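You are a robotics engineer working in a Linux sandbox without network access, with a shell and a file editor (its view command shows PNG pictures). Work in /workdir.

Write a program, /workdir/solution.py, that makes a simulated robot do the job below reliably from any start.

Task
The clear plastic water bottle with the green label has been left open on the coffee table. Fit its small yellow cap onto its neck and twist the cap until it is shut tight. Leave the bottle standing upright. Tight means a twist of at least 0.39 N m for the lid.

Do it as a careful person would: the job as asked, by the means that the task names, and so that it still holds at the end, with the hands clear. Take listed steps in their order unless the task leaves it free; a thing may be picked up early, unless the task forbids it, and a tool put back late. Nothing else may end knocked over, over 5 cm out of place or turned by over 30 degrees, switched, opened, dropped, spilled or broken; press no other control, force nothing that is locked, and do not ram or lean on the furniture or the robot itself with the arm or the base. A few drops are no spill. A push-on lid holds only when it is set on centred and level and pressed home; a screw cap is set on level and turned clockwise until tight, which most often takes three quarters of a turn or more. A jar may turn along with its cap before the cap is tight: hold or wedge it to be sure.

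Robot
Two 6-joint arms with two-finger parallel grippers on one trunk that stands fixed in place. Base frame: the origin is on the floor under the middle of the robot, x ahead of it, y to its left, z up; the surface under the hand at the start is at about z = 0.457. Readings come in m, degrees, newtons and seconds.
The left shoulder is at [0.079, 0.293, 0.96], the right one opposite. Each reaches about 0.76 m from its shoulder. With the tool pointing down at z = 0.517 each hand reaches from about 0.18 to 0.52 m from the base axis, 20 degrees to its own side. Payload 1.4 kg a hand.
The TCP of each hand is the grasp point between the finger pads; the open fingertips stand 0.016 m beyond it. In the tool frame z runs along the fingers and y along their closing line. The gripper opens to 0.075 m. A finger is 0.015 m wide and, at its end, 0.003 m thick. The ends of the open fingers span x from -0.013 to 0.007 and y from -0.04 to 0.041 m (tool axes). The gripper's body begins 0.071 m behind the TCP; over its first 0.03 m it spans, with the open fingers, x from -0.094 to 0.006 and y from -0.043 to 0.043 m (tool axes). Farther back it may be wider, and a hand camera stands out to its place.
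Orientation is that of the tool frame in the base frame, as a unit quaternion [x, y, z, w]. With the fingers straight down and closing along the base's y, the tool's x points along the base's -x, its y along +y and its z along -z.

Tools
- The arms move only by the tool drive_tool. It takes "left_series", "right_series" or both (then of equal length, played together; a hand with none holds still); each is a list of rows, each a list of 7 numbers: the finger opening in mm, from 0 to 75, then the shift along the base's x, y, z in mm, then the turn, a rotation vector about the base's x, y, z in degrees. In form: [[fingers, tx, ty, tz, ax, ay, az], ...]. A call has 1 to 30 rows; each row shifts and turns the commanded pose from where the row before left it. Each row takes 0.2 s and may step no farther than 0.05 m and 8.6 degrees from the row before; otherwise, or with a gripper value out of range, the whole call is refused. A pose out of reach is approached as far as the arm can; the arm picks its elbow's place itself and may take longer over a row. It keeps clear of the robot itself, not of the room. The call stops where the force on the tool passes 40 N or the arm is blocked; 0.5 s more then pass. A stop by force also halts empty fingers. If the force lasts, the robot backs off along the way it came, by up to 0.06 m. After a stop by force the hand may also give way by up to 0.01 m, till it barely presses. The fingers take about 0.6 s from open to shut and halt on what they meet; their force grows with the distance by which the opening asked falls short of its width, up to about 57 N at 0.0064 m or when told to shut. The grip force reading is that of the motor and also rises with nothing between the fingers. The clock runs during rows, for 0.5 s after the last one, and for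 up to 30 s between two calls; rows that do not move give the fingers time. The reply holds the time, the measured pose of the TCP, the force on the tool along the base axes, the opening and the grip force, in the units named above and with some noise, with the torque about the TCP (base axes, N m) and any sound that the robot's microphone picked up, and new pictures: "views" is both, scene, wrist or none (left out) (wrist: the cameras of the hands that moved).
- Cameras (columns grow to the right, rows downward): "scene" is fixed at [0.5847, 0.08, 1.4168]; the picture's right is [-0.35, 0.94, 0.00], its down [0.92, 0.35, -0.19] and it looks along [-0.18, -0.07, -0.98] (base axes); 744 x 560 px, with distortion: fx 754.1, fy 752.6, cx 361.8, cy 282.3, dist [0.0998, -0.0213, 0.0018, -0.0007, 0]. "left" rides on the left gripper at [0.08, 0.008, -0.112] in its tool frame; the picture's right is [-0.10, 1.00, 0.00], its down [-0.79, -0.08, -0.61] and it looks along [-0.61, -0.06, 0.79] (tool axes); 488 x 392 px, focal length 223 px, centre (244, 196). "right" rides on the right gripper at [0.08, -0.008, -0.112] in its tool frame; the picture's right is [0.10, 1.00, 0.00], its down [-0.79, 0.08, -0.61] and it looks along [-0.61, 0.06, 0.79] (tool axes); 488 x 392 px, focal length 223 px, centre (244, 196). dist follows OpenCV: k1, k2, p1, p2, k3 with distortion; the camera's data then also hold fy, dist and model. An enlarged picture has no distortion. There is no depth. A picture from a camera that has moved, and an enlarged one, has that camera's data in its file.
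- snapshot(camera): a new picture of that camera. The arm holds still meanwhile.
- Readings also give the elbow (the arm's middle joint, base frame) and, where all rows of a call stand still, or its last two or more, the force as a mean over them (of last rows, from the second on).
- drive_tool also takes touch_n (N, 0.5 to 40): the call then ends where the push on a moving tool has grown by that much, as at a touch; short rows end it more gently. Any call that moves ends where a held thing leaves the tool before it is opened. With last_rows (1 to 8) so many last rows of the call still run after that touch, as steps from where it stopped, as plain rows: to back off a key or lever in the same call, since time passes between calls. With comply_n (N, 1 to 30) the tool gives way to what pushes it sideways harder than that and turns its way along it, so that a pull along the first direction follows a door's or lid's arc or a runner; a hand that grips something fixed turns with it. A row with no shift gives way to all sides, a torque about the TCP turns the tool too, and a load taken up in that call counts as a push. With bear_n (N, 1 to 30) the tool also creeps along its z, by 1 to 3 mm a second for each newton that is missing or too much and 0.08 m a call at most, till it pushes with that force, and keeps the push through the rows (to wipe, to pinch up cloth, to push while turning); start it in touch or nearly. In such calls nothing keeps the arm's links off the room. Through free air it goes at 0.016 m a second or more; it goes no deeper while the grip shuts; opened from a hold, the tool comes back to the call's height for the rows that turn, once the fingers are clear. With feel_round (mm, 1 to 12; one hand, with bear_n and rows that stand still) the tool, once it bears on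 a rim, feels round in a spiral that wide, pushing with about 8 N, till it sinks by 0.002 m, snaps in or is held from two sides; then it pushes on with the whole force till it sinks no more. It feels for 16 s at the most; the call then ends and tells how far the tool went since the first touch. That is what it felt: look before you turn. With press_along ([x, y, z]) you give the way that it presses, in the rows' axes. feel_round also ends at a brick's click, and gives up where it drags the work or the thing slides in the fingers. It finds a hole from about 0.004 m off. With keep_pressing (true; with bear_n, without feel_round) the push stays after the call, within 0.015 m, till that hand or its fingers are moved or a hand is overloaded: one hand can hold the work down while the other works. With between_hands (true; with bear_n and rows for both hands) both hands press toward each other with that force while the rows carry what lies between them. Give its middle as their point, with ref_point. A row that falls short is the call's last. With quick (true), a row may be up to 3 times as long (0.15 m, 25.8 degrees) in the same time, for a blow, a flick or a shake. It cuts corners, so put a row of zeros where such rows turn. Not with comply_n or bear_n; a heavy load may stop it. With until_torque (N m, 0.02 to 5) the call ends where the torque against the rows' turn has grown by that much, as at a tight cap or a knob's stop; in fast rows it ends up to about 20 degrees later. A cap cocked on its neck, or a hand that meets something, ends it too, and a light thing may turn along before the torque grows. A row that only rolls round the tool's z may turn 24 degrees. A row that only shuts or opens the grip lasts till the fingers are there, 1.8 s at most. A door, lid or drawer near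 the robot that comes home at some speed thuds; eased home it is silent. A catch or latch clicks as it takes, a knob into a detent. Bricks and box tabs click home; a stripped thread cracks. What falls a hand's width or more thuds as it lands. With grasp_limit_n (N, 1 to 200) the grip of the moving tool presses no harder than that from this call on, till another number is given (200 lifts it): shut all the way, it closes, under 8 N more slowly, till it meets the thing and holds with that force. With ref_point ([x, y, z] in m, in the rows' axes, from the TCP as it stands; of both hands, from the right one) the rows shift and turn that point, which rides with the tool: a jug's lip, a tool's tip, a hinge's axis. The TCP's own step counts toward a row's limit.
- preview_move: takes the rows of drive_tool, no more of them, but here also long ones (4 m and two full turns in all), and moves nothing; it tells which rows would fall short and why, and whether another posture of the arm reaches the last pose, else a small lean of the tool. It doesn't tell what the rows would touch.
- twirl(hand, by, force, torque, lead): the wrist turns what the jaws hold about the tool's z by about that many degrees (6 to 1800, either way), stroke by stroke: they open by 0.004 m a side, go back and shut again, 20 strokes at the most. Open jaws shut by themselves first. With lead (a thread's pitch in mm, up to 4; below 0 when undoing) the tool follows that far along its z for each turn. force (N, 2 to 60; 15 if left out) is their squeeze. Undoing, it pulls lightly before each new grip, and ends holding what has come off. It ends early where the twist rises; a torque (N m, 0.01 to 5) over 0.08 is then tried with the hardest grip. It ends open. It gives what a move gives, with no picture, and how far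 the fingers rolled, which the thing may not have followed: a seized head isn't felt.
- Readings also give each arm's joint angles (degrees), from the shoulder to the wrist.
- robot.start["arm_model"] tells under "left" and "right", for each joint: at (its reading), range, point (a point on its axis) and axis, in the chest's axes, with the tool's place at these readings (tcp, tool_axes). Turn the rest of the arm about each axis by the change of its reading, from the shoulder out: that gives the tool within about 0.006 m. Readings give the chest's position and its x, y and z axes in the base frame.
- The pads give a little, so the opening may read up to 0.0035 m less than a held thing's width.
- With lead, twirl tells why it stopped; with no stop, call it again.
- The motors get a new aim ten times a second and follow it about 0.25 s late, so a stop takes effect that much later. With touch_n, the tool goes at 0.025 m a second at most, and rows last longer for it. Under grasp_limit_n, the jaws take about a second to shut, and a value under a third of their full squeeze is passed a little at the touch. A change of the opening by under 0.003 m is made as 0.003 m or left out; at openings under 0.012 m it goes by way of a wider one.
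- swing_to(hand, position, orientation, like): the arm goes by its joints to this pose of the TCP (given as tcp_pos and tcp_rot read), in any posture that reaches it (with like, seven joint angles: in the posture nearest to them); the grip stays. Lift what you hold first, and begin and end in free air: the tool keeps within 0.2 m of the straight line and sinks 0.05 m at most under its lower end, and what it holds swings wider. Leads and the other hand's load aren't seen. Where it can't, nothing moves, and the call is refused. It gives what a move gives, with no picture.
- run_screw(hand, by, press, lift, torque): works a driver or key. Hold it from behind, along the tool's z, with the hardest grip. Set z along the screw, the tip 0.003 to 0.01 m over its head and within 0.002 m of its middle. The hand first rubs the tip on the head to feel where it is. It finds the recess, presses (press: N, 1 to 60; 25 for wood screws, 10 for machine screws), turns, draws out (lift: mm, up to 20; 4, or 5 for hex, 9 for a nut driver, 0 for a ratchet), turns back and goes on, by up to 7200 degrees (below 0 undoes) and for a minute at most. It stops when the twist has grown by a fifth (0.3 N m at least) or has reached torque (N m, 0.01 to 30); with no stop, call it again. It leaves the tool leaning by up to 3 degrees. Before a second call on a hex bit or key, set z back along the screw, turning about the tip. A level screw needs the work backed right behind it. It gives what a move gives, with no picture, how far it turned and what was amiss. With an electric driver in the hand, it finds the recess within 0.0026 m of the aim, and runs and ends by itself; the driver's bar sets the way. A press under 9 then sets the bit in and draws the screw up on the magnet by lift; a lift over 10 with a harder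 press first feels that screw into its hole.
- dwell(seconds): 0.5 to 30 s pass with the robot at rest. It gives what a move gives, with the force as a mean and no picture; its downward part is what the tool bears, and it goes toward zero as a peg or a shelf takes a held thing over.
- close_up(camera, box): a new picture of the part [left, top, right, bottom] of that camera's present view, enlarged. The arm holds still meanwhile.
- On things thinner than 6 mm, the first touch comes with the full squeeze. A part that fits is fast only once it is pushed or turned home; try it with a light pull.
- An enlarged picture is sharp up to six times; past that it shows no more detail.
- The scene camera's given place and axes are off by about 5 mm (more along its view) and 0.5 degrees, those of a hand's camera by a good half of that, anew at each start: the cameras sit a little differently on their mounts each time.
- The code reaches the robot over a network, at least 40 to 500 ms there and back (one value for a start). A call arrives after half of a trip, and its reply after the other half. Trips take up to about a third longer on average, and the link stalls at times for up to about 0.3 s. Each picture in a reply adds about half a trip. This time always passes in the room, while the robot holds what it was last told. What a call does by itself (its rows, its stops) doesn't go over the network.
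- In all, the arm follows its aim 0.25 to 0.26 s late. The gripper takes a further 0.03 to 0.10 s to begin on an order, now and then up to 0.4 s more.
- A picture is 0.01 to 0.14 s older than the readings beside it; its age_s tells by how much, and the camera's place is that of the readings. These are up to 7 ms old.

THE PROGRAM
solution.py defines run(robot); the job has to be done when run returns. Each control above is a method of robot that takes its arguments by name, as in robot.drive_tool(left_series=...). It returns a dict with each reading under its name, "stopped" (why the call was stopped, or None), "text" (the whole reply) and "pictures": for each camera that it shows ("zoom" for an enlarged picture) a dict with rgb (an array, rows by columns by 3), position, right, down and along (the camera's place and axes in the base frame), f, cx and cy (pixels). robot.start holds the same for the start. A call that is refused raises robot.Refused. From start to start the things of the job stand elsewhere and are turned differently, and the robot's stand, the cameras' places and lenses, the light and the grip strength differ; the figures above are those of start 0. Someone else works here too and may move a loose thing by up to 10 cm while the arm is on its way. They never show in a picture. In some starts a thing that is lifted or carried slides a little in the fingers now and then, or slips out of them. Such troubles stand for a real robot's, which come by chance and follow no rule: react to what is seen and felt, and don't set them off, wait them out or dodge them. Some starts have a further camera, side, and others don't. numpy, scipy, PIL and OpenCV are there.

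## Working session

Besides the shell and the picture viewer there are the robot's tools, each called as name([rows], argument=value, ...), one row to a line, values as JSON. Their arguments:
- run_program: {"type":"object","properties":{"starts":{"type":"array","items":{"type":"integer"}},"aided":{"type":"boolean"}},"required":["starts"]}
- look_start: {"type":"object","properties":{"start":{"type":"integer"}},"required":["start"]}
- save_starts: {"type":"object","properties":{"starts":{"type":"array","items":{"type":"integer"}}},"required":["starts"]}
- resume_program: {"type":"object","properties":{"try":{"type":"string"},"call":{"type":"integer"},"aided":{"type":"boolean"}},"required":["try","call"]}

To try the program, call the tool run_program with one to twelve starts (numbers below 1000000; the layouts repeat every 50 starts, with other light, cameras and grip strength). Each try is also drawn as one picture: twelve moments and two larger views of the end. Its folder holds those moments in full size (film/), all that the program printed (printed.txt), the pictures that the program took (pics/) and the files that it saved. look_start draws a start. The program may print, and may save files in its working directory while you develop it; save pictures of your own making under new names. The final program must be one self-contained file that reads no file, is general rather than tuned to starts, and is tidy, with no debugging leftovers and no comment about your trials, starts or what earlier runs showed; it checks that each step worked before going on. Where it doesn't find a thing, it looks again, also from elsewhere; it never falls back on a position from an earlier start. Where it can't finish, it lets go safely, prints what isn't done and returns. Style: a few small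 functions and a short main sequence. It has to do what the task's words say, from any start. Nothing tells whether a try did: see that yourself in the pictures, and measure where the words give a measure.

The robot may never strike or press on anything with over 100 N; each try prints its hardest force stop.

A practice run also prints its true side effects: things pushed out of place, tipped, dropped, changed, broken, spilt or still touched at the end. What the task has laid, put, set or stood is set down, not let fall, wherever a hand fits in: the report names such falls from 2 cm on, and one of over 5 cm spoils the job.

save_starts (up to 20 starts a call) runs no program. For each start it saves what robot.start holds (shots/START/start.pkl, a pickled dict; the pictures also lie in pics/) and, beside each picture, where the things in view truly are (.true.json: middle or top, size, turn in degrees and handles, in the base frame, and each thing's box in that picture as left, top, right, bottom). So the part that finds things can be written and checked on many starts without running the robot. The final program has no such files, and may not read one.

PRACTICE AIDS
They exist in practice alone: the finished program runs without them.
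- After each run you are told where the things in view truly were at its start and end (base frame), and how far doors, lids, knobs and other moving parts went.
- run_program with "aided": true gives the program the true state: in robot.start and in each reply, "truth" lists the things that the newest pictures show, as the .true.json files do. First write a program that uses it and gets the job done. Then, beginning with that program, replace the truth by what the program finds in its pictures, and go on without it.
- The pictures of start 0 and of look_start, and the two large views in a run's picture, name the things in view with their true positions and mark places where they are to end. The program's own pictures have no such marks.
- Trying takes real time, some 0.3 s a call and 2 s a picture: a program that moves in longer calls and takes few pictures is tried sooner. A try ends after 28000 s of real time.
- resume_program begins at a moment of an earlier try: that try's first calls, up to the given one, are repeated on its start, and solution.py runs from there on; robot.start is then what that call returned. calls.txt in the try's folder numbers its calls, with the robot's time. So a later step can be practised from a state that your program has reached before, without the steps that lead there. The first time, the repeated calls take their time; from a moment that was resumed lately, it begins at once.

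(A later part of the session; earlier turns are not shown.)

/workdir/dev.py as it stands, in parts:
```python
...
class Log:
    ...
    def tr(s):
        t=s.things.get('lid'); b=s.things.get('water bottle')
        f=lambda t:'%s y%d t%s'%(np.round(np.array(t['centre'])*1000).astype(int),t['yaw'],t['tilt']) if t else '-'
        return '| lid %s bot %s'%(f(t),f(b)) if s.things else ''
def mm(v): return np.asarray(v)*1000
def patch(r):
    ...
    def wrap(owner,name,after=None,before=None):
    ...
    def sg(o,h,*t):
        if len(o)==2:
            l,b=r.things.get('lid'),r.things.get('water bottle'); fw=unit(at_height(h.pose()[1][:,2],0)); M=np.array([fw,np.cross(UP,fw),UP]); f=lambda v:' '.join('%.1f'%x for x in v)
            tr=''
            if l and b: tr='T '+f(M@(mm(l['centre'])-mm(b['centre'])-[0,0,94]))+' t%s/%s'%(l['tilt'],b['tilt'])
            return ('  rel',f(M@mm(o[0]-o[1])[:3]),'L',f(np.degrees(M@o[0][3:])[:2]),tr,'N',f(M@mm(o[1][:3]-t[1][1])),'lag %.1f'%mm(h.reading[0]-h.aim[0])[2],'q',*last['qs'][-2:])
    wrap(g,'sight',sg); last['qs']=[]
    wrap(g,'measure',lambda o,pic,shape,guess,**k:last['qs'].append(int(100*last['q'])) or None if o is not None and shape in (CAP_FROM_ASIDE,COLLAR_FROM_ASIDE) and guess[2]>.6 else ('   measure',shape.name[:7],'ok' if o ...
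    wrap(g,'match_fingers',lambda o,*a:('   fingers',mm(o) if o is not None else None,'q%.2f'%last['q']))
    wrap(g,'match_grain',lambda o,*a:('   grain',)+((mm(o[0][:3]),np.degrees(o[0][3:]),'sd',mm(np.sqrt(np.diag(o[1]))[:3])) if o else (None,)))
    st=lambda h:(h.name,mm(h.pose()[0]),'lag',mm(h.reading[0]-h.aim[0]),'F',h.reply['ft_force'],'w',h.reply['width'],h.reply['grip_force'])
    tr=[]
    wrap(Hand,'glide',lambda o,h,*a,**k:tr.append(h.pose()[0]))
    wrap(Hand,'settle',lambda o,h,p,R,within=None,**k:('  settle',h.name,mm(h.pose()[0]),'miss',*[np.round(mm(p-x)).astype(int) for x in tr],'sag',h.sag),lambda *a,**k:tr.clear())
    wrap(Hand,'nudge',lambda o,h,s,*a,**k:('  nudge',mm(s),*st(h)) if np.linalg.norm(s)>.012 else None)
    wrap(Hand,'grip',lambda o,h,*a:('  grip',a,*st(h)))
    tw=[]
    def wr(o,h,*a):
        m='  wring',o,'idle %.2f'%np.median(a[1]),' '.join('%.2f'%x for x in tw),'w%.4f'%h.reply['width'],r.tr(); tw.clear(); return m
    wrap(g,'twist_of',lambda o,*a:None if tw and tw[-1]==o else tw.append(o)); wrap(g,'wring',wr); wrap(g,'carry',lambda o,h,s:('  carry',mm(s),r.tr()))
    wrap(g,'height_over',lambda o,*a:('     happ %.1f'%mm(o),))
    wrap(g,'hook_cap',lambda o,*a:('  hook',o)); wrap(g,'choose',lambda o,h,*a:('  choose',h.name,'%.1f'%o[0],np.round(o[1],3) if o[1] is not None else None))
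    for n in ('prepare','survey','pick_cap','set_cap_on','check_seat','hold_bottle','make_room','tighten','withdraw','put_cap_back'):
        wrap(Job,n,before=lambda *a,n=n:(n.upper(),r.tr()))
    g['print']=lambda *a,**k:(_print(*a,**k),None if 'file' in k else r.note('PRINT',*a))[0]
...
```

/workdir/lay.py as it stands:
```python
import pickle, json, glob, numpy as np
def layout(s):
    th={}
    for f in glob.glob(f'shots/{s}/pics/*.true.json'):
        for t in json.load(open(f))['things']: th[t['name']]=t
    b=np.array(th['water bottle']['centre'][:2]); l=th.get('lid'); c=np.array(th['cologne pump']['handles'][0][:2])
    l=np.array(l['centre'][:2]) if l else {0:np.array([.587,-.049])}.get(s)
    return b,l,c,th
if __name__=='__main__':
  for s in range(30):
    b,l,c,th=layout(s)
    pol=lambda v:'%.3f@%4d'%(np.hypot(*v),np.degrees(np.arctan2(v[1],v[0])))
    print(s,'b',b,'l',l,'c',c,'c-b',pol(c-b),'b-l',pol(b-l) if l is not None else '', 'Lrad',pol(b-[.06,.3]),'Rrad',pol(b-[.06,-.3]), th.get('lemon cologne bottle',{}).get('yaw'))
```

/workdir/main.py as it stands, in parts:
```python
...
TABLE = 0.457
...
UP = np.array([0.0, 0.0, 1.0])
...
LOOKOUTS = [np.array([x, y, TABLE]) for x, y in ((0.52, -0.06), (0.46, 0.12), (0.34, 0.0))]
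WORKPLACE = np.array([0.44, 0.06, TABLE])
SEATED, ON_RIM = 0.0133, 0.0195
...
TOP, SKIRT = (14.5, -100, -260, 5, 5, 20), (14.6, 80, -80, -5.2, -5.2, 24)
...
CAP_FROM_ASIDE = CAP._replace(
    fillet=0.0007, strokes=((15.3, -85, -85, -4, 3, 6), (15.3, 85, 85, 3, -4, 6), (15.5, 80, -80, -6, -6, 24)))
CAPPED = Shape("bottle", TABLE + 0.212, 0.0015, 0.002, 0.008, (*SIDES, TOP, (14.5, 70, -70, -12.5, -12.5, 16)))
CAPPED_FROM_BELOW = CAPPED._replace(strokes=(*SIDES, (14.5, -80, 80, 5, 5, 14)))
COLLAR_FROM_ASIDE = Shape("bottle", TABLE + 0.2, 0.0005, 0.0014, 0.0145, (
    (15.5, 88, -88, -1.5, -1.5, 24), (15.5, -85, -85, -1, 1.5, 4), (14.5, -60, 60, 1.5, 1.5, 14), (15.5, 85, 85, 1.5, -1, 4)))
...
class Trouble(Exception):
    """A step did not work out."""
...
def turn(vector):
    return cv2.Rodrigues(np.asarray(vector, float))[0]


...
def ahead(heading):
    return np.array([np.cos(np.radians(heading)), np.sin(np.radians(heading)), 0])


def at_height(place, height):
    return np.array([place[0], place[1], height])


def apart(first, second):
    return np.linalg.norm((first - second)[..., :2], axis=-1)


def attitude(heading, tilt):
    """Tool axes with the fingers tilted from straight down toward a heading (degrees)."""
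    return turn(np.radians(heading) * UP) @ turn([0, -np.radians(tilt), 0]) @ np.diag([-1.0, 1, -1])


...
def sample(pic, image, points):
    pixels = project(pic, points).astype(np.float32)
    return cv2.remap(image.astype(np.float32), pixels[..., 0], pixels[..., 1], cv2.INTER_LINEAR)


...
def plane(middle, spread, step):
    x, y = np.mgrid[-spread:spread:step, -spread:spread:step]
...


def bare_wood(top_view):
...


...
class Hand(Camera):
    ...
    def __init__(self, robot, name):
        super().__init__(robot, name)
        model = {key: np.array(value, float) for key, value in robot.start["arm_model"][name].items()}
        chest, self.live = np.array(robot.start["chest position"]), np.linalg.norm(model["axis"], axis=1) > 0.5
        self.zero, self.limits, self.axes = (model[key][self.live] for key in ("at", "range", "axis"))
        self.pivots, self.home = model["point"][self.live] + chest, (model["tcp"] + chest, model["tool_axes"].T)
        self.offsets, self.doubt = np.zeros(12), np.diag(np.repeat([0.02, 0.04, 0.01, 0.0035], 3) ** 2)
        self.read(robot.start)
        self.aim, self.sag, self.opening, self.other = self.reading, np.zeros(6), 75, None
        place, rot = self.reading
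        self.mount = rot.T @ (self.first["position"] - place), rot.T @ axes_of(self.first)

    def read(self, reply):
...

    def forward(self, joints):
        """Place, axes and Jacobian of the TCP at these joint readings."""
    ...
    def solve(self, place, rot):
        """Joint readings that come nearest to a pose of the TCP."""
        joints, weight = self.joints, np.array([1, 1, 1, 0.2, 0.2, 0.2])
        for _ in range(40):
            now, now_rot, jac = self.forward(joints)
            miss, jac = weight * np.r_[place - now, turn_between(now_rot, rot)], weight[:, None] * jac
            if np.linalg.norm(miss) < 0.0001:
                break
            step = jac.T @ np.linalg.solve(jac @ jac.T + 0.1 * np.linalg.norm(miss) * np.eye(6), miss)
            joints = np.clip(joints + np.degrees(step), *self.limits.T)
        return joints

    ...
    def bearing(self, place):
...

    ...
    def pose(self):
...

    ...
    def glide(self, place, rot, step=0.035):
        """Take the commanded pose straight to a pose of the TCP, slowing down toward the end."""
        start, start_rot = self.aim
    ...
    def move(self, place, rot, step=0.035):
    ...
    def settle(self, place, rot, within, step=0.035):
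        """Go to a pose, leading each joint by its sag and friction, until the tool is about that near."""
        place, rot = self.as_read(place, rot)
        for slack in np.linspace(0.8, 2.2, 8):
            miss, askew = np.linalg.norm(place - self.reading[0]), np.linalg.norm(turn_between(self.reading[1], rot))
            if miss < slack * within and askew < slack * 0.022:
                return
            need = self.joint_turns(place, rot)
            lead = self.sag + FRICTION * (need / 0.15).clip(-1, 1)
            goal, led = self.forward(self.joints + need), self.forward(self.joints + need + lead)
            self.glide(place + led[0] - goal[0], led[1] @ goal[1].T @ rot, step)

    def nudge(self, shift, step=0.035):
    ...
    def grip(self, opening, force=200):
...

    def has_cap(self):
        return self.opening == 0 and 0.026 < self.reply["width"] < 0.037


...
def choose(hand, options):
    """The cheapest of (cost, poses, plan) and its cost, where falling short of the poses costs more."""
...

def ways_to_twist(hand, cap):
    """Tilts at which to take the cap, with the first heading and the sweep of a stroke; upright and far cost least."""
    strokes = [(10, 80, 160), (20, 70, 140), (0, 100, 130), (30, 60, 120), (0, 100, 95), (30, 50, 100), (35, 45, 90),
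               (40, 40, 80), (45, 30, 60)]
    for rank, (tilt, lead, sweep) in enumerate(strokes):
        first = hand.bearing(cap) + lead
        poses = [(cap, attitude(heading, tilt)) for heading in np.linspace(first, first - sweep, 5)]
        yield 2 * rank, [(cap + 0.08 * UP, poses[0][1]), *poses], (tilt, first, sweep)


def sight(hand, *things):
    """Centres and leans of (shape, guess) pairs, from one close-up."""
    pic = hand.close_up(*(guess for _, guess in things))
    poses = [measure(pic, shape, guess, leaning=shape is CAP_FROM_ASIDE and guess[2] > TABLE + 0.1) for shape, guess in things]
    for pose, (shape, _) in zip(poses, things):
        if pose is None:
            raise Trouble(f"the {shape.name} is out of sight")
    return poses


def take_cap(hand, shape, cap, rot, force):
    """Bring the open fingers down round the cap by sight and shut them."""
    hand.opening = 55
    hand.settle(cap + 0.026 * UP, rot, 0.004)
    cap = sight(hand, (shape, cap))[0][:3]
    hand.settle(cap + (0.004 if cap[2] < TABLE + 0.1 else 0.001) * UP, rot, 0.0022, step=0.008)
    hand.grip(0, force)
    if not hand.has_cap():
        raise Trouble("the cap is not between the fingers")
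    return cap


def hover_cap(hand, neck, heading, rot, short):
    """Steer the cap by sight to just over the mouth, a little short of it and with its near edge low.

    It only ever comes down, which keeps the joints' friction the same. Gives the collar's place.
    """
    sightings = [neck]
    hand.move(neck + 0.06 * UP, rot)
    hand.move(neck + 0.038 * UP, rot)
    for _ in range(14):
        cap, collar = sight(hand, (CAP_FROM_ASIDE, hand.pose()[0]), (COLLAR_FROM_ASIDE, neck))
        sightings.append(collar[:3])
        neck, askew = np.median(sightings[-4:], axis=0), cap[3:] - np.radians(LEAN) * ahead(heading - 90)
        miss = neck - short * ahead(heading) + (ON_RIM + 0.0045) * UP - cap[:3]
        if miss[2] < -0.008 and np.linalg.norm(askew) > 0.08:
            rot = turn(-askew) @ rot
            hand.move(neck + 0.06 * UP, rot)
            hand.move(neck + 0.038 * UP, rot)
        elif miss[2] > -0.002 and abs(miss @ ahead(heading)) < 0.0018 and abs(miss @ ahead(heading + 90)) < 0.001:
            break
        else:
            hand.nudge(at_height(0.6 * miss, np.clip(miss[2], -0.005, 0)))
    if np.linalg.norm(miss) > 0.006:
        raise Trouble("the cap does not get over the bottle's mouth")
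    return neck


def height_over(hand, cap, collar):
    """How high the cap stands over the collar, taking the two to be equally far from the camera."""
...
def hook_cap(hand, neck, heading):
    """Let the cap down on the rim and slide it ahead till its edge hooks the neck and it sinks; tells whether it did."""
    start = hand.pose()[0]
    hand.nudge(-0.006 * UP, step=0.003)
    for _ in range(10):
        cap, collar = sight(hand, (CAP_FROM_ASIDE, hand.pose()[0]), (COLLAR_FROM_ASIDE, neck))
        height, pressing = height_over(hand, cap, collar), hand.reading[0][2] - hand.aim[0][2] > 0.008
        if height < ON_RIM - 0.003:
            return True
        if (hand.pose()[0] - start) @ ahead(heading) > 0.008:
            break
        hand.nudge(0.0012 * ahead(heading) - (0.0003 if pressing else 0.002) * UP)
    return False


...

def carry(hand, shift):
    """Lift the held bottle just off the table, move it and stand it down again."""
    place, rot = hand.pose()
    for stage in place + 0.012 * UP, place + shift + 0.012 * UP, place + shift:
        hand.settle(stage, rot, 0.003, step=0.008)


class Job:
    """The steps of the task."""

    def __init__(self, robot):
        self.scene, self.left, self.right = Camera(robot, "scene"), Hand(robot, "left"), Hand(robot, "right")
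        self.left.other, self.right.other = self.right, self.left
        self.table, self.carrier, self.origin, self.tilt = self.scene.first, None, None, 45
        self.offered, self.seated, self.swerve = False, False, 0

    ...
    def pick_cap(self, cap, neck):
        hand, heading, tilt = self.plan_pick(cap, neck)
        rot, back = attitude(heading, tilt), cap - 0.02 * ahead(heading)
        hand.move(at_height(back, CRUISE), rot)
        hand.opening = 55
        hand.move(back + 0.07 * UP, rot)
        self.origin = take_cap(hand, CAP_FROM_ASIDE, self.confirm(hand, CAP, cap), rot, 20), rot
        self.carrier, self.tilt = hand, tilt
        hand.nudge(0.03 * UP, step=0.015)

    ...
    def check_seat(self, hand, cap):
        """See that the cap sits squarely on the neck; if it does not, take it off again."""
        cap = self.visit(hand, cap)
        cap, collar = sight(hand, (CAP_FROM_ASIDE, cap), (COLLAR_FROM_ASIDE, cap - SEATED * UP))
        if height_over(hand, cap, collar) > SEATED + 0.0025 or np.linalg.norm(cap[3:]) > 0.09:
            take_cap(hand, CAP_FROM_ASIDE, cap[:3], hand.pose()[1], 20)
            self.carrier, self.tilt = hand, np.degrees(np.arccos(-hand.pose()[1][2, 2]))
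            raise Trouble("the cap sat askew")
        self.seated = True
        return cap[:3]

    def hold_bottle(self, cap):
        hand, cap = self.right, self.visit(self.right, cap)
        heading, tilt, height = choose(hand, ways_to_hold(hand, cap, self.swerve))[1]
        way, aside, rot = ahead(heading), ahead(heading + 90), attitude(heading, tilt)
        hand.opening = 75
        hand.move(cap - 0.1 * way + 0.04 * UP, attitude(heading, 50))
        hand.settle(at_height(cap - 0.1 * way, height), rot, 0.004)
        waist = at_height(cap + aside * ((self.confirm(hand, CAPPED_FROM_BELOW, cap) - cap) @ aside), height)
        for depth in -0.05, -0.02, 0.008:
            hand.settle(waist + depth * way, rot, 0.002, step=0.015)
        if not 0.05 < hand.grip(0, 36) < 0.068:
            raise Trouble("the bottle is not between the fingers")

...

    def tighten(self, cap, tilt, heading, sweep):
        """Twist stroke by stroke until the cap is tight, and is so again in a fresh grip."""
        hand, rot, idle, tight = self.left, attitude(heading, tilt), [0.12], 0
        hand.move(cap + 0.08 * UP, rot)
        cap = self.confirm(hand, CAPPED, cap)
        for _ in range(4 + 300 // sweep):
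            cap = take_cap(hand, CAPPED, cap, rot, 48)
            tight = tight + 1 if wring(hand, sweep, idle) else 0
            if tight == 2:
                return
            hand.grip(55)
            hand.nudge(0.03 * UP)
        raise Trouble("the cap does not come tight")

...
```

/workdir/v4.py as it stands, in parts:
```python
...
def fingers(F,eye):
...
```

```bash
cd /workdir && cp main.py main_v5.py && cat > ed2.py <<'E'
s=open('main.py').read()
def rep(a,b):
    global s
    assert s.count(a)==1,(s.count(a),a)
    s=s.replace(a,b)
rep('''WORKPLACE = np.array([0.44, 0.06, TABLE])''','''WORKPLACE = np.array([0.42, 0.1, TABLE])''')
rep('''CAPPED_FROM_BELOW =''','''CAPPED_FROM_NEAR = CAPPED._replace(strokes=((14.6, -85, -85, -5, 3, 10), (14.6, 85, 85, 3, -5, 10), TOP))
CAPPED_FROM_BELOW =''')
rep('''        self.zero, self.limits, self.axes = (model[key][self.live] for key in ("at", "range", "axis"))
''','''        self.zero, self.axes = model["at"][self.live], model["axis"][self.live]
        self.low, self.high = (model["range"][self.live] + [0.3, -0.3]).T
''')
rep('''self.aim, self.sag, self.opening, self.other = self.reading, np.zeros(6), 75, None''',
    '''self.aim, self.sag, self.opening, self.load, self.other = self.reading, np.zeros(6), 75, np.zeros(3), None''')
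rep('''            step = jac.T @ np.linalg.solve(jac @ jac.T + 0.1 * np.linalg.norm(miss) * np.eye(6), miss)
            joints = np.clip(joints + np.degrees(step), *self.limits.T)
''','''            jac[:, np.where(miss @ jac > 0, joints >= self.high, joints <= self.low)] = 0
            step = jac.T @ np.linalg.solve(jac @ jac.T + 0.1 * np.linalg.norm(miss) * np.eye(6), miss)
            joints = np.clip(joints + np.degrees(step), self.low, self.high)
''')
rep('''            goal, led = self.forward(self.joints + need), self.forward(self.joints + need + lead)
            self.glide(place + led[0] - goal[0], led[1] @ goal[1].T @ rot, step)
''','''            now, led = self.forward(self.joints), self.forward(np.clip(self.joints + need + lead, self.low, self.high))
            self.glide(self.reading[0] + led[0] - now[0], led[1] @ now[1].T @ self.reading[1], step)
''')
rep('''    def has_cap(self):''','''    def tilt(self):
        return np.degrees(np.arccos(-self.pose()[1][2, 2]))

    def pressing(self):
        """How far the hand is held up above its commanded pose."""
        return self.reading[0][2] - self.aim[0][2]

    def has_cap(self):''')
a=s.index('def ways_to_twist'); b=s.index('def sight(')
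s=s[:a]+'''def ways_to_twist(hand, cap):
    """Tilts, first headings and sweeps of a stroke, each with room to spare outward and toward the other hand."""
    outward, across = cap + 0.015 * ahead(hand.bearing(cap)), cap - 0.02 * hand.other.pose()[1][:, 2]
    for rank, (tilt, lead, sweep) in enumerate([(10, 80, 160), (20, 70, 140), (10, 45, 125), (20, 40, 110), (0, 100, 130)]):
        first = hand.bearing(cap) + lead
        rots = [attitude(heading, tilt) for heading in np.linspace(first, first - sweep, 5)]
        poses = [(cap + 0.08 * UP, rots[0]), *((outward, rot) for rot in rots), *((across, rot) for rot in rots[::-1])]
        yield rank / 2, poses, (tilt, first, sweep)


def free_spot(table, bottle):
    """A spot for the bottle on bare table, near the workplace and on the way there."""
    grid = plane(WORKPLACE, 0.2, 0.002)
    free = (bare_wood(sample(table, table["rgb"], grid)) > 0) | (apart(grid, bottle) < 0.06)
    room = 0.002 * cv2.distanceTransform(free.astype(np.uint8), cv2.DIST_L2, 3)
    cost = apart(grid, WORKPLACE) ** 2 / 0.07 + apart(grid, bottle) + 10 * (0.06 - room).clip(0)
    return grid.reshape(-1, 3)[cost.argmin()]


'''+s[b:]
rep('''        raise Trouble("the cap is not between the fingers")
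    return cap
''','''        raise Trouble("the cap is not between the fingers")
    hand.load = (cap - hand.pose()[0]) @ rot * [1, 0, 1]
    return cap


def sight_load(hand, neck):
    """Centre and lean of the held cap, and the collar's centre; keeps track of the cap's place in the fingers."""
    place, rot = hand.pose()
    cap, collar = sight(hand, (CAP_FROM_ASIDE, place + rot @ hand.load), (COLLAR_FROM_ASIDE, neck))
    hand.load = (hand.load + (cap[:3] - place) @ rot) / 2
    return cap, collar
''')
s=s.replace('''sight(hand, (CAP_FROM_ASIDE, hand.pose()[0]), (COLLAR_FROM_ASIDE, neck))''','sight_load(hand, neck)')
rep('''    sightings = [neck]
    hand.move(neck + 0.06 * UP, rot)
    hand.move(neck + 0.038 * UP, rot)
''','''    def come_down():
        for height in 0.06, 0.038:
            hand.move(neck + height * UP - rot @ hand.load, rot)

    sightings = [neck]
    come_down()
''')
rep('''            hand.move(neck + 0.06 * UP, rot)
            hand.move(neck + 0.038 * UP, rot)
''','''            come_down()
''')
rep('''        height, pressing = height_over(hand, cap, collar), hand.reading[0][2] - hand.aim[0][2] > 0.008
        if height < ON_RIM - 0.003:''','''        if height_over(hand, cap, collar) < ON_RIM - 0.003:''')
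rep('(0.0003 if pressing else 0.002)','(0.0003 if hand.pressing() > 0.008 else 0.002)')
a=s.index('def carry('); b=s.index('class Job')
s=s[:a]+'''def clasp_bottle(hand):
    if not 0.05 < hand.grip(0, 36) < 0.068:
        raise Trouble("the bottle is not between the fingers")


def carry_bottle(hand, spot):
    """Lift the held bottle just off the table, stand it down at a spot by feel and take a fresh hold."""
    place, rot = hand.pose()
    swing = np.clip(hand.bearing(spot) + 40 - np.degrees(np.arctan2(rot[1, 2], rot[0, 2])), -25, 25)
    hand.settle(place + 0.015 * UP, rot, 0.004, step=0.008)
    hand.settle(at_height(spot, place[2] + 0.015), turn(np.radians(swing) * UP) @ rot, 0.004, step=0.01)
    for _ in range(15):
        if hand.pressing() > 0.011 or hand.pose()[0][2] < place[2] - 0.008:
            break
        hand.nudge(-0.003 * UP)
    hand.grip(75)
    clasp_bottle(hand)


'''+s[b:]
rep('''        self.carrier, self.tilt = hand, tilt
''','''        self.carrier, self.tilt = hand, hand.tilt()
''')
rep('hand, np.degrees(np.arccos(-hand.pose()[1][2, 2]))','hand, hand.tilt()')
a=s.index('        if not 0.05 < hand.grip(0, 36) < 0.068:\n            raise'); b=s.index('    def tighten')
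s=s[:a]+'''        clasp_bottle(hand)

    def make_room(self, cap):
        """The cap's place and a plan for the strokes; a bottle that is too near or too far for that is moved first."""
        cost, plan = choose(self.left, ways_to_twist(self.left, cap))
        if cost > 4:
            before = self.right.pose()[0]
            carry_bottle(self.right, free_spot(self.table, cap))
            cap = at_height(cap + self.right.pose()[0] - before, cap[2])
            cost, plan = choose(self.left, ways_to_twist(self.left, cap))
        if cost > 24:
            raise Trouble("the left hand has no room to twist")
        return cap, plan

'''+s[b:]
rep('take_cap(hand, CAPPED, cap, rot, 48)','take_cap(hand, CAPPED_FROM_NEAR, cap, rot, 48)')
open('main.py','w').write(s)
d=open('dev.py').read()
d=d.replace("wrap(g,'carry',lambda o,h,s:('  carry',mm(s),r.tr()))","wrap(g,'carry_bottle',lambda o,h,s:('  carry',mm(s),r.tr()))")
d=d.replace("if np.linalg.norm(s)>.012 else None)","if np.linalg.norm(s)>.012 or h.tilt()>65 else None)")
d=d.replace("'lag %.1f'%mm(h.reading[0]-h.aim[0])[2],","'lag %.1f'%mm(h.reading[0]-h.aim[0])[2],'ld',f(mm(h.load)),")
open('dev.py','w').write(d)
E
python3 ed2.py && cat main.py dev.py > solution.py && cat > t7.py <<'E'
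import pickle,numpy as np,cv2
from main import *
from lay import layout
np.set_printoptions(suppress=True,linewidth=200,precision=3)
for s in range(30):
    st=pickle.load(open(f'shots/{s}/start.pkl','rb')); b=np.r_[layout(s)[0],.67]
    sp=free_spot(st['pictures']['scene'],b); print(s,b[:2],sp[:2],'%.3f'%apart(sp,b),end=' | ' if s%2==0 else '\n')
E
python3 t7.py; grep -n "limits" main.py
```

```text
0 [0.564 0.136] [0.454 0.108] 0.114 | 1 [0.479 0.114] [0.454 0.108] 0.026
2 [0.503 0.125] [0.454 0.11 ] 0.051 | 3 [0.593 0.05 ] [0.454 0.09 ] 0.145
4 [0.452 0.05 ] [0.44 0.07] 0.023 | 5 [0.576 0.066] [0.454 0.092] 0.125
6 [ 0.26  -0.047] [0.394 0.076] 0.182 | 7 [0.484 0.142] [0.45 0.12] 0.040
8 [0.287 0.003] [0.392 0.08 ] 0.130 | 9 [0.325 0.035] [0.38  0.074] 0.067
10 [0.417 0.004] [0.418 0.066] 0.062 | 11 [0.358 0.024] [0.392 0.1  ] 0.083
12 [0.398 0.197] [0.424 0.132] 0.070 | 13 [0.391 0.12 ] [0.388 0.12 ] 0.003
14 [0.47  0.207] [0.434 0.132] 0.083 | 15 [0.317 0.058] [0.456 0.116] 0.151
16 [ 0.332 -0.018] [0.4   0.072] 0.113 | 17 [0.506 0.016] [0.444 0.076] 0.086
18 [0.356 0.084] [0.386 0.092] 0.031 | 19 [ 0.364 -0.035] [0.406 0.068] 0.111
20 [ 0.279 -0.013] [0.392 0.078] 0.145 | 21 [0.45  0.091] [0.446 0.092] 0.004
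22 [0.369 0.1  ] [0.37  0.096] 0.004 | 23 [0.351 0.153] [0.386 0.094] 0.069
24 [0.316 0.002] [0.4   0.086] 0.119 | 25 [0.269 0.069] [0.386 0.092] 0.119
26 [ 0.372 -0.064] [0.41  0.066] 0.135 | 27 [0.467 0.215] [0.434 0.132] 0.089
28 [ 0.46  -0.071] [0.428 0.066] 0.141 | 29 [0.32  0.173] [0.398 0.104] 0.104
```

run_program(starts=[50,53,55,56,67,70,76,78], aided=true)

```text
start 50: the program ran to its end; ended at 209 s after 192 calls; force stops 0; side effects: none; picture: runs/027_start50/film.png
truly, at the start (base frame, m): water bottle middle [0.564, 0.136, 0.563], turned 72.0 degrees; cologne pump middle [0.451, 0.298, 0.621], slid to -0.0 (shut 0.0, open 0.014); lemon cologne bottle middle [0.46, 0.29, 0.526], turned -135.0 degrees; backgammon checker middle [0.224, 0.334, 0.469], turned -135.0 degrees; backgammon checker middle [0.199, 0.309, 0.469], turned -135.0 degrees
truly, at the end (base frame, m): water bottle middle [0.461, 0.093, 0.563], turned 93.0 degrees; cologne pump middle [0.451, 0.298, 0.621], slid to -0.0 (shut 0.0, open 0.014); lid middle [0.461, 0.093, 0.667], turned -2.0 degrees; lemon cologne bottle middle [0.46, 0.29, 0.526], turned -135.0 degrees; backgammon checker middle [0.224, 0.334, 0.469], turned -135.0 degrees; backgammon checker middle [0.199, 0.309, 0.469], turned -135.0 degrees; die middle [0.272, 0.484, 0.471], turned -80.0 degrees; die middle [0.269, 0.523, 0.471], turned -115.0 degrees; backgammon case middle [0.266, 0.512, 0.471], turned -45.0 degrees
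truly, parts that move: cologne pump slides from 0 (shut) to 14 (open) mm: -0 at the start, -0 to -0 on the way, -0 at the end; television remote channel three key slides from 0 (shut) to 3 (open) mm: -0 at the start, -0 to -0 on the way, -0 at the end; television remote channel four key slides from 0 (shut) to 3 (open) mm: -0 at the start, -0 to -0 on the way, -0 at the end; television remote channel one key slides from 0 (shut) to 3 (open) mm: -0 at the start, -0 to -0 on the way, -0 at the end; television remote channel two key slides from 0 (shut) to 3 (open) mm: -0 at the start, -0 to -0 on the way, -0 at the end; air conditioner remote power key slides from 0 (shut) to 3 (open) mm: -0 at the start, -0 to -0 on the way, -0 at the end; television remote last channel key slides from 0 (shut) to 3 (open) mm: -0 at the start, -0 to -0 on the way, -0 at the end; television remote softer key slides from 0 (shut) to 3 (open) mm: -0 at the start, -0 to -0 on the way, -0 at the end

start 53: the program ran to its end; ended at 267 s after 351 calls; force stops 0; side effects: none; picture: runs/027_start53/film.png
truly, at the start (base frame, m): water bottle middle [0.593, 0.05, 0.563], turned -73.0 degrees; cologne pump middle [0.452, 0.298, 0.621], slid to -0.0 (shut 0.0, open 0.014); lemon cologne bottle middle [0.46, 0.29, 0.526], turned -135.0 degrees; backgammon checker middle [0.224, 0.334, 0.469], turned -135.0 degrees; television remote channel three key middle [0.659, 0.167, 0.477], slid to -0.0 (shut 0.0, open 0.003); television remote channel four key middle [0.676, 0.15, 0.477], slid to -0.0 (shut 0.0, open 0.003)
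truly, at the end (base frame, m): water bottle middle [0.593, 0.05, 0.563], turned -73.0 degrees; cologne pump middle [0.452, 0.298, 0.621], slid to -0.0 (shut 0.0, open 0.014); lemon cologne bottle middle [0.46, 0.29, 0.526], turned -135.0 degrees; backgammon checker middle [0.224, 0.334, 0.469], turned -135.0 degrees; backgammon checker middle [0.199, 0.309, 0.469], turned -135.0 degrees; die middle [0.272, 0.484, 0.471], turned -80.0 degrees; die middle [0.269, 0.523, 0.471], turned -115.0 degrees; backgammon case middle [0.266, 0.512, 0.471], turned -45.0 degrees
truly, parts that move: cologne pump slides from 0 (shut) to 14 (open) mm: -0 at the start, -0 to -0 on the way, -0 at the end; television remote channel three key slides from 0 (shut) to 3 (open) mm: -0 at the start, -0 to -0 on the way, -0 at the end; television remote channel four key slides from 0 (shut) to 3 (open) mm: -0 at the start, -0 to -0 on the way, -0 at the end; television remote channel one key slides from 0 (shut) to 3 (open) mm: -0 at the start, -0 to -0 on the way, -0 at the end; television remote channel two key slides from 0 (shut) to 3 (open) mm: -0 at the start, -0 to -0 on the way, -0 at the end; air conditioner remote power key slides from 0 (shut) to 3 (open) mm: -0 at the start, -0 to -0 on the way, -0 at the end; air conditioner remote warmer key slides from 0 (shut) to 3 (open) mm: -0 at the start, -0 to -0 on the way, -0 at the end; air conditioner remote cooler key slides from 0 (shut) to 3 (open) mm: -0 at the start, -0 to -0 on the way, -0 at the end
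close_bottle: the cap is not between the fingers
close_bottle: the cap is out of sight
close_bottle: the cap is not between the fingers
close_bottle: the cap is not between the fingers
close_bottle: the cap is not between the fingers
close_bottle: the cap is not between the fingers
Not done: the cap is not tight on the bottle.

start 55: the program ran to its end; ended at 220 s after 151 calls; force stops 0; side effects: none; picture: runs/027_start55/film.png
truly, at the start (base frame, m): water bottle middle [0.576, 0.066, 0.563], turned 155.0 degrees; cologne pump middle [0.381, 0.298, 0.621], slid to -0.0 (shut 0.0, open 0.014); lemon cologne bottle middle [0.389, 0.29, 0.526], turned -135.0 degrees; television remote channel three key middle [0.588, 0.167, 0.477], slid to -0.0 (shut 0.0, open 0.003); turkish delight middle [0.54, 0.399, 0.478], turned -103.0 degrees; turkish delight middle [0.519, 0.42, 0.478], turned -119.0 degrees; television remote channel one key middle [0.605, 0.184, 0.477], slid to -0.0 (shut 0.0, open 0.003); turkish delight middle [0.498, 0.441, 0.478], turned -135.0 degrees; television remote channel four key middle [0.605, 0.15, 0.477], slid to -0.0 (shut 0.0, open 0.003); television remote softer key middle [0.626, 0.205, 0.477], slid to -0.0 (shut 0.0, open 0.003); television remote channel two key middle [0.622, 0.167, 0.477], slid to -0.0 (shut 0.0, open 0.003); turkish delight middle [0.563, 0.421, 0.478], turned -96.0 degrees; turkish delight middle [0.541, 0.443, 0.478], turned -111.0 degrees; meze plate middle [0.53, 0.431, 0.47], turned -135.0 degrees; television remote louder key middle [0.649, 0.228, 0.477], slid to -0.0 (shut 0.0, open 0.003); turkish delight middle [0.52, 0.464, 0.478], turned -127.0 degrees
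truly, at the end (base frame, m): water bottle middle [0.466, 0.093, 0.563], turned 172.0 degrees; cologne pump middle [0.381, 0.298, 0.621], slid to -0.0 (shut 0.0, open 0.014); lid middle [0.466, 0.093, 0.667], turned -15.0 degrees; lemon cologne bottle middle [0.389, 0.29, 0.526], turned -135.0 degrees; backgammon checker middle [0.153, 0.334, 0.469], turned -135.0 degrees; turkish delight middle [0.498, 0.441, 0.478], turned -135.0 degrees; turkish delight middle [0.519, 0.42, 0.478], turned -119.0 degrees; die middle [0.202, 0.484, 0.471], turned -80.0 degrees; backgammon checker middle [0.128, 0.309, 0.469], turned -135.0 degrees; turkish delight middle [0.54, 0.399, 0.478], turned -103.0 degrees; turkish delight middle [0.52, 0.464, 0.478], turned -127.0 degrees
truly, parts that move: cologne pump slides from 0 (shut) to 14 (open) mm: -0 at the start, -0 to -0 on the way, -0 at the end; television remote channel three key slides from 0 (shut) to 3 (open) mm: -0 at the start, -0 to -0 on the way, -0 at the end; television remote channel one key slides from 0 (shut) to 3 (open) mm: -0 at the start, -0 to -0 on the way, -0 at the end; television remote channel four key slides from 0 (shut) to 3 (open) mm: -0 at the start, -0 to -0 on the way, -0 at the end; television remote softer key slides from 0 (shut) to 3 (open) mm: -0 at the start, -0 to -0 on the way, -0 at the end; television remote channel two key slides from 0 (shut) to 3 (open) mm: -0 at the start, -0 to -0 on the way, -0 at the end; television remote louder key slides from 0 (shut) to 3 (open) mm: -0 at the start, -0 to -0 on the way, -0 at the end; air conditioner remote power key slides from 0 (shut) to 3 (open) mm: -0 at the start, -0 to -0 on the way, -0 at the end

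start 56: the program ran to its end; ended at 236 s after 160 calls; force stops 0; side effects: water bottle was pushed out of place; picture: runs/027_start56/film.png
truly, at the start (base frame, m): water bottle middle [0.26, -0.047, 0.563], turned -22.0 degrees; cologne pump middle [0.345, 0.263, 0.621], slid to -0.0 (shut 0.0, open 0.014); lemon cologne bottle middle [0.354, 0.255, 0.526], turned -135.0 degrees
truly, at the end (base frame, m): water bottle middle [0.405, 0.07, 0.563], turned -36.0 degrees; cologne pump middle [0.345, 0.263, 0.621], slid to -0.0 (shut 0.0, open 0.014); lid middle [0.405, 0.07, 0.667], turned 18.0 degrees; lemon cologne bottle middle [0.354, 0.255, 0.526], turned -135.0 degrees; turkish delight middle [0.462, 0.406, 0.478], turned -135.0 degrees; turkish delight middle [0.484, 0.385, 0.478], turned -119.0 degrees; turkish delight middle [0.505, 0.363, 0.478], turned -103.0 degrees; turkish delight middle [0.485, 0.429, 0.478], turned -127.0 degrees; turkish delight middle [0.506, 0.407, 0.478], turned -111.0 degrees; meze plate middle [0.495, 0.396, 0.47], turned -135.0 degrees; turkish delight middle [0.528, 0.386, 0.478], turned -96.0 degrees; backgammon checker middle [0.338, 0.519, 0.469], turned -135.0 degrees; backgammon checker middle [0.363, 0.544, 0.469], turned -135.0 degrees; backgammon checker middle [0.118, 0.299, 0.469], turned -135.0 degrees
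truly, parts that move: cologne pump slides from 0 (shut) to 14 (open) mm: -0 at the start, -0 to -0 on the way, -0 at the end; television remote channel four key slides from 0 (shut) to 3 (open) mm: -0 at the start, -0 to -0 on the way, -0 at the end; air conditioner remote power key slides from 0 (shut) to 3 (open) mm: -0 at the start, -0 to -0 on the way, -0 at the end; television remote channel two key slides from 0 (shut) to 3 (open) mm: -0 at the start, -0 to -0 on the way, -0 at the end; television remote channel one key slides from 0 (shut) to 3 (open) mm: -0 at the start, -0 to -0 on the way, -0 at the end; television remote last channel key slides from 0 (shut) to 3 (open) mm: -0 at the start, -0 to -0 on the way, -0 at the end; television remote softer key slides from 0 (shut) to 3 (open) mm: -0 at the start, -0 to -0 on the way, -0 at the end; air conditioner remote warmer key slides from 0 (shut) to 3 (open) mm: -0 at the start, -0 to -0 on the way, -0 at the end

start 67: the program ran to its end; ended at 240 s after 146 calls; force stops 0; side effects: none; picture: runs/027_start67/film.png
truly, at the start (base frame, m): water bottle middle [0.506, 0.016, 0.563], turned 25.0 degrees; cologne pump middle [0.381, 0.227, 0.621], slid to -0.0 (shut 0.0, open 0.014); lemon cologne bottle middle [0.389, 0.219, 0.526], turned -135.0 degrees; lid middle [0.516, -0.12, 0.463], turned -135.0 degrees
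truly, at the end (base frame, m): water bottle middle [0.448, 0.079, 0.563], turned 33.0 degrees; cologne pump middle [0.381, 0.227, 0.621], slid to -0.0 (shut 0.0, open 0.014); lid middle [0.448, 0.079, 0.667], turned -16.0 degrees; lemon cologne bottle middle [0.389, 0.219, 0.526], turned -135.0 degrees; die middle [0.202, 0.414, 0.471], turned -80.0 degrees; turkish delight middle [0.498, 0.371, 0.478], turned -135.0 degrees; backgammon checker middle [0.373, 0.484, 0.469], turned -135.0 degrees; die middle [0.198, 0.453, 0.471], turned -115.0 degrees; turkish delight middle [0.519, 0.349, 0.478], turned -119.0 degrees; backgammon case middle [0.195, 0.441, 0.471], turned -45.0 degrees; backgammon checker middle [0.153, 0.263, 0.469], turned -135.0 degrees; turkish delight middle [0.52, 0.393, 0.478], turned -127.0 degrees; backgammon checker middle [0.398, 0.508, 0.469], turned -135.0 degrees; turkish delight middle [0.54, 0.328, 0.478], turned -103.0 degrees; turkish delight middle [0.541, 0.372, 0.478], turned -111.0 degrees; meze plate middle [0.53, 0.361, 0.47], turned -135.0 degrees
truly, parts that move: cologne pump slides from 0 (shut) to 14 (open) mm: -0 at the start, -0 to -0 on the way, -0 at the end; television remote channel three key slides from 0 (shut) to 3 (open) mm: -0 at the start, -0 to -0 on the way, -0 at the end; television remote channel four key slides from 0 (shut) to 3 (open) mm: -0 at the start, -0 to -0 on the way, -0 at the end; television remote channel one key slides from 0 (shut) to 3 (open) mm: -0 at the start, -0 to -0 on the way, -0 at the end; television remote channel two key slides from 0 (shut) to 3 (open) mm: -0 at the start, -0 to -0 on the way, -0 at the end; television remote softer key slides from 0 (shut) to 3 (open) mm: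 -0 at the start, -0 to -0 on the way, -0 at the end; television remote last channel key slides from 0 (shut) to 3 (open) mm: -0 at the start, -0 to -0 on the way, -0 at the end; air conditioner remote power key slides from 0 (shut) to 3 (open) mm: -0 at the start, -0 to -0 on the way, -0 at the end

start 70: the program ran to its end; ended at 220 s after 200 calls; force stops 0; side effects: water bottle was pushed out of place; picture: runs/027_start70/film.png
truly, at the start (base frame, m): water bottle middle [0.279, -0.013, 0.563], turned 138.0 degrees; cologne pump middle [0.345, 0.263, 0.621], slid to -0.0 (shut 0.0, open 0.014); lemon cologne bottle middle [0.354, 0.255, 0.526], turned -135.0 degrees; lid middle [0.481, -0.085, 0.463], turned -135.0 degrees
truly, at the end (base frame, m): water bottle middle [0.403, 0.079, 0.563], turned 134.0 degrees; cologne pump middle [0.345, 0.263, 0.621], slid to -0.0 (shut 0.0, open 0.014); lid middle [0.403, 0.079, 0.667], turned 15.0 degrees; lemon cologne bottle middle [0.354, 0.255, 0.526], turned -135.0 degrees; turkish delight middle [0.462, 0.406, 0.478], turned -135.0 degrees; turkish delight middle [0.484, 0.385, 0.478], turned -119.0 degrees; turkish delight middle [0.505, 0.363, 0.478], turned -103.0 degrees; turkish delight middle [0.485, 0.429, 0.478], turned -127.0 degrees; turkish delight middle [0.506, 0.407, 0.478], turned -111.0 degrees; meze plate middle [0.495, 0.396, 0.47], turned -135.0 degrees; turkish delight middle [0.528, 0.386, 0.478], turned -96.0 degrees; backgammon checker middle [0.338, 0.519, 0.469], turned -135.0 degrees; die middle [0.166, 0.449, 0.471], turned -80.0 degrees
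truly, parts that move: cologne pump slides from 0 (shut) to 14 (open) mm: -0 at the start, -0 to -0 on the way, -0 at the end; television remote channel four key slides from 0 (shut) to 3 (open) mm: -0 at the start, -0 to -0 on the way, -0 at the end; television remote channel three key slides from 0 (shut) to 3 (open) mm: -0 at the start, -0 to -0 on the way, -0 at the end; air conditioner remote power key slides from 0 (shut) to 3 (open) mm: -0 at the start, -0 to -0 on the way, -0 at the end; television remote channel two key slides from 0 (shut) to 3 (open) mm: -0 at the start, -0 to -0 on the way, -0 at the end; television remote channel one key slides from 0 (shut) to 3 (open) mm: -0 at the start, -0 to -0 on the way, -0 at the end; television remote last channel key slides from 0 (shut) to 3 (open) mm: -0 at the start, -0 to -0 on the way, -0 at the end; air conditioner remote warmer key slides from 0 (shut) to 3 (open) mm: -0 at the start, -0 to -0 on the way, -0 at the end

start 76: the program ran to its end; ended at 192 s after 145 calls; force stops 0; side effects: none; picture: runs/027_start76/film.png
truly, at the start (base frame, m): water bottle middle [0.372, -0.064, 0.563], turned -13.0 degrees; cologne pump middle [0.381, 0.227, 0.621], slid to -0.0 (shut 0.0, open 0.014); lemon cologne bottle middle [0.389, 0.219, 0.526], turned -135.0 degrees; television remote channel three key middle [0.588, 0.096, 0.477], slid to -0.0 (shut 0.0, open 0.003); television remote channel one key middle [0.605, 0.113, 0.477], slid to -0.0 (shut 0.0, open 0.003); television remote channel four key middle [0.605, 0.079, 0.477], slid to -0.0 (shut 0.0, open 0.003); television remote channel two key middle [0.622, 0.096, 0.477], slid to -0.0 (shut 0.0, open 0.003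); television remote softer key middle [0.626, 0.134, 0.477], slid to -0.0 (shut 0.0, open 0.003); television remote last channel key middle [0.643, 0.117, 0.477], slid to -0.0 (shut 0.0, open 0.003); turkish delight middle [0.54, 0.328, 0.478], turned -103.0 degrees; television remote louder key middle [0.649, 0.157, 0.477], slid to -0.0 (shut 0.0, open 0.003); turkish delight middle [0.519, 0.349, 0.478], turned -119.0 degrees; television remote middle [0.643, 0.134, 0.466], turned -45.0 degrees; turkish delight middle [0.498, 0.371, 0.478], turned -135.0 degrees; television remote next channel key middle [0.666, 0.14, 0.477], slid to -0.0 (shut 0.0, open 0.003); backgammon checker middle [0.153, 0.263, 0.469], turned -135.0 degrees
truly, at the end (base frame, m): water bottle middle [0.427, 0.055, 0.563], turned -19.0 degrees; cologne pump middle [0.381, 0.227, 0.621], slid to -0.0 (shut 0.0, open 0.014); lid middle [0.427, 0.055, 0.667], turned -42.0 degrees; lemon cologne bottle middle [0.389, 0.219, 0.526], turned -135.0 degrees; turkish delight middle [0.498, 0.371, 0.478], turned -135.0 degrees; die middle [0.202, 0.414, 0.471], turned -80.0 degrees; backgammon checker middle [0.373, 0.484, 0.469], turned -135.0 degrees; turkish delight middle [0.519, 0.349, 0.478], turned -119.0 degrees; turkish delight middle [0.52, 0.393, 0.478], turned -127.0 degrees; die middle [0.198, 0.453, 0.471], turned -115.0 degrees; turkish delight middle [0.54, 0.328, 0.478], turned -103.0 degrees; backgammon case middle [0.195, 0.441, 0.471], turned -45.0 degrees; backgammon checker middle [0.153, 0.263, 0.469], turned -135.0 degrees; backgammon checker middle [0.398, 0.508, 0.469], turned -135.0 degrees; turkish delight middle [0.541, 0.372, 0.478], turned -111.0 degrees; meze plate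 middle [0.53, 0.361, 0.47], turned -135.0 degrees
truly, parts that move: cologne pump slides from 0 (shut) to 14 (open) mm: -0 at the start, -0 to -0 on the way, -0 at the end; television remote channel three key slides from 0 (shut) to 3 (open) mm: -0 at the start, -0 to -0 on the way, -0 at the end; television remote channel one key slides from 0 (shut) to 3 (open) mm: -0 at the start, -0 to -0 on the way, -0 at the end; television remote channel four key slides from 0 (shut) to 3 (open) mm: -0 at the start, -0 to -0 on the way, -0 at the end; television remote channel two key slides from 0 (shut) to 3 (open) mm: -0 at the start, -0 to -0 on the way, -0 at the end; television remote softer key slides from 0 (shut) to 3 (open) mm: -0 at the start, -0 to -0 on the way, -0 at the end; television remote last channel key slides from 0 (shut) to 3 (open) mm: -0 at the start, -0 to -0 on the way, -0 at the end; television remote louder key slides from 0 (shut) to 3 (open) mm: -0 at the start, -0 to -0 on the way, -0 at the end

start 78: the program ran to its end; ended at 195 s after 154 calls; force stops 0; side effects: none; picture: runs/027_start78/film.png
truly, at the start (base frame, m): water bottle middle [0.46, -0.071, 0.563], turned -29.0 degrees; cologne pump middle [0.416, 0.263, 0.621], slid to -0.0 (shut 0.0, open 0.014); lemon cologne bottle middle [0.424, 0.255, 0.526], turned -135.0 degrees; television remote channel three key middle [0.624, 0.132, 0.477], slid to -0.0 (shut 0.0, open 0.003); television remote channel four key middle [0.641, 0.115, 0.477], slid to -0.0 (shut 0.0, open 0.003); lid middle [0.552, -0.085, 0.463], turned -135.0 degrees; television remote channel one key middle [0.641, 0.148, 0.477], slid to -0.0 (shut 0.0, open 0.003);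 backgammon checker middle [0.188, 0.299, 0.469], turned -135.0 degrees; backgammon checker middle [0.163, 0.274, 0.469], turned -135.0 degrees
truly, at the end (base frame, m): water bottle middle [0.438, 0.056, 0.563], turned -29.0 degrees; cologne pump middle [0.416, 0.263, 0.621], slid to -0.0 (shut 0.0, open 0.014); lid middle [0.438, 0.056, 0.667], turned -76.0 degrees; lemon cologne bottle middle [0.424, 0.255, 0.526], turned -135.0 degrees; backgammon checker middle [0.188, 0.299, 0.469], turned -135.0 degrees; die middle [0.237, 0.449, 0.471], turned -80.0 degrees; backgammon checker middle [0.163, 0.274, 0.469], turned -135.0 degrees; die middle [0.233, 0.488, 0.471], turned -115.0 degrees; backgammon case middle [0.231, 0.477, 0.471], turned -45.0 degrees; turkish delight middle [0.533, 0.406, 0.478], turned -135.0 degrees; backgammon checker middle [0.409, 0.519, 0.469], turned -135.0 degrees; turkish delight middle [0.554, 0.385, 0.478], turned -119.0 degrees
truly, parts that move: cologne pump slides from 0 (shut) to 14 (open) mm: -0 at the start, -0 to -0 on the way, -0 at the end; television remote channel three key slides from 0 (shut) to 3 (open) mm: -0 at the start, -0 to -0 on the way, -0 at the end; television remote channel four key slides from 0 (shut) to 3 (open) mm: -0 at the start, -0 to -0 on the way, -0 at the end; television remote channel one key slides from 0 (shut) to 3 (open) mm: -0 at the start, -0 to -0 on the way, -0 at the end; television remote channel two key slides from 0 (shut) to 3 (open) mm: -0 at the start, -0 to -0 on the way, -0 at the end; handset drawer slides from 0 (shut) to 208 (open) mm: 0 at the start, 0 to 0 on the way, 0 at the end; air conditioner remote power key slides from 0 (shut) to 3 (open) mm: -0 at the start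, -0 to -0 on the way, -0 at the end; air conditioner remote warmer key slides from 0 (shut) to 3 (open) mm: -0 at the start, -0 to -0 on the way, -0 at the end
```

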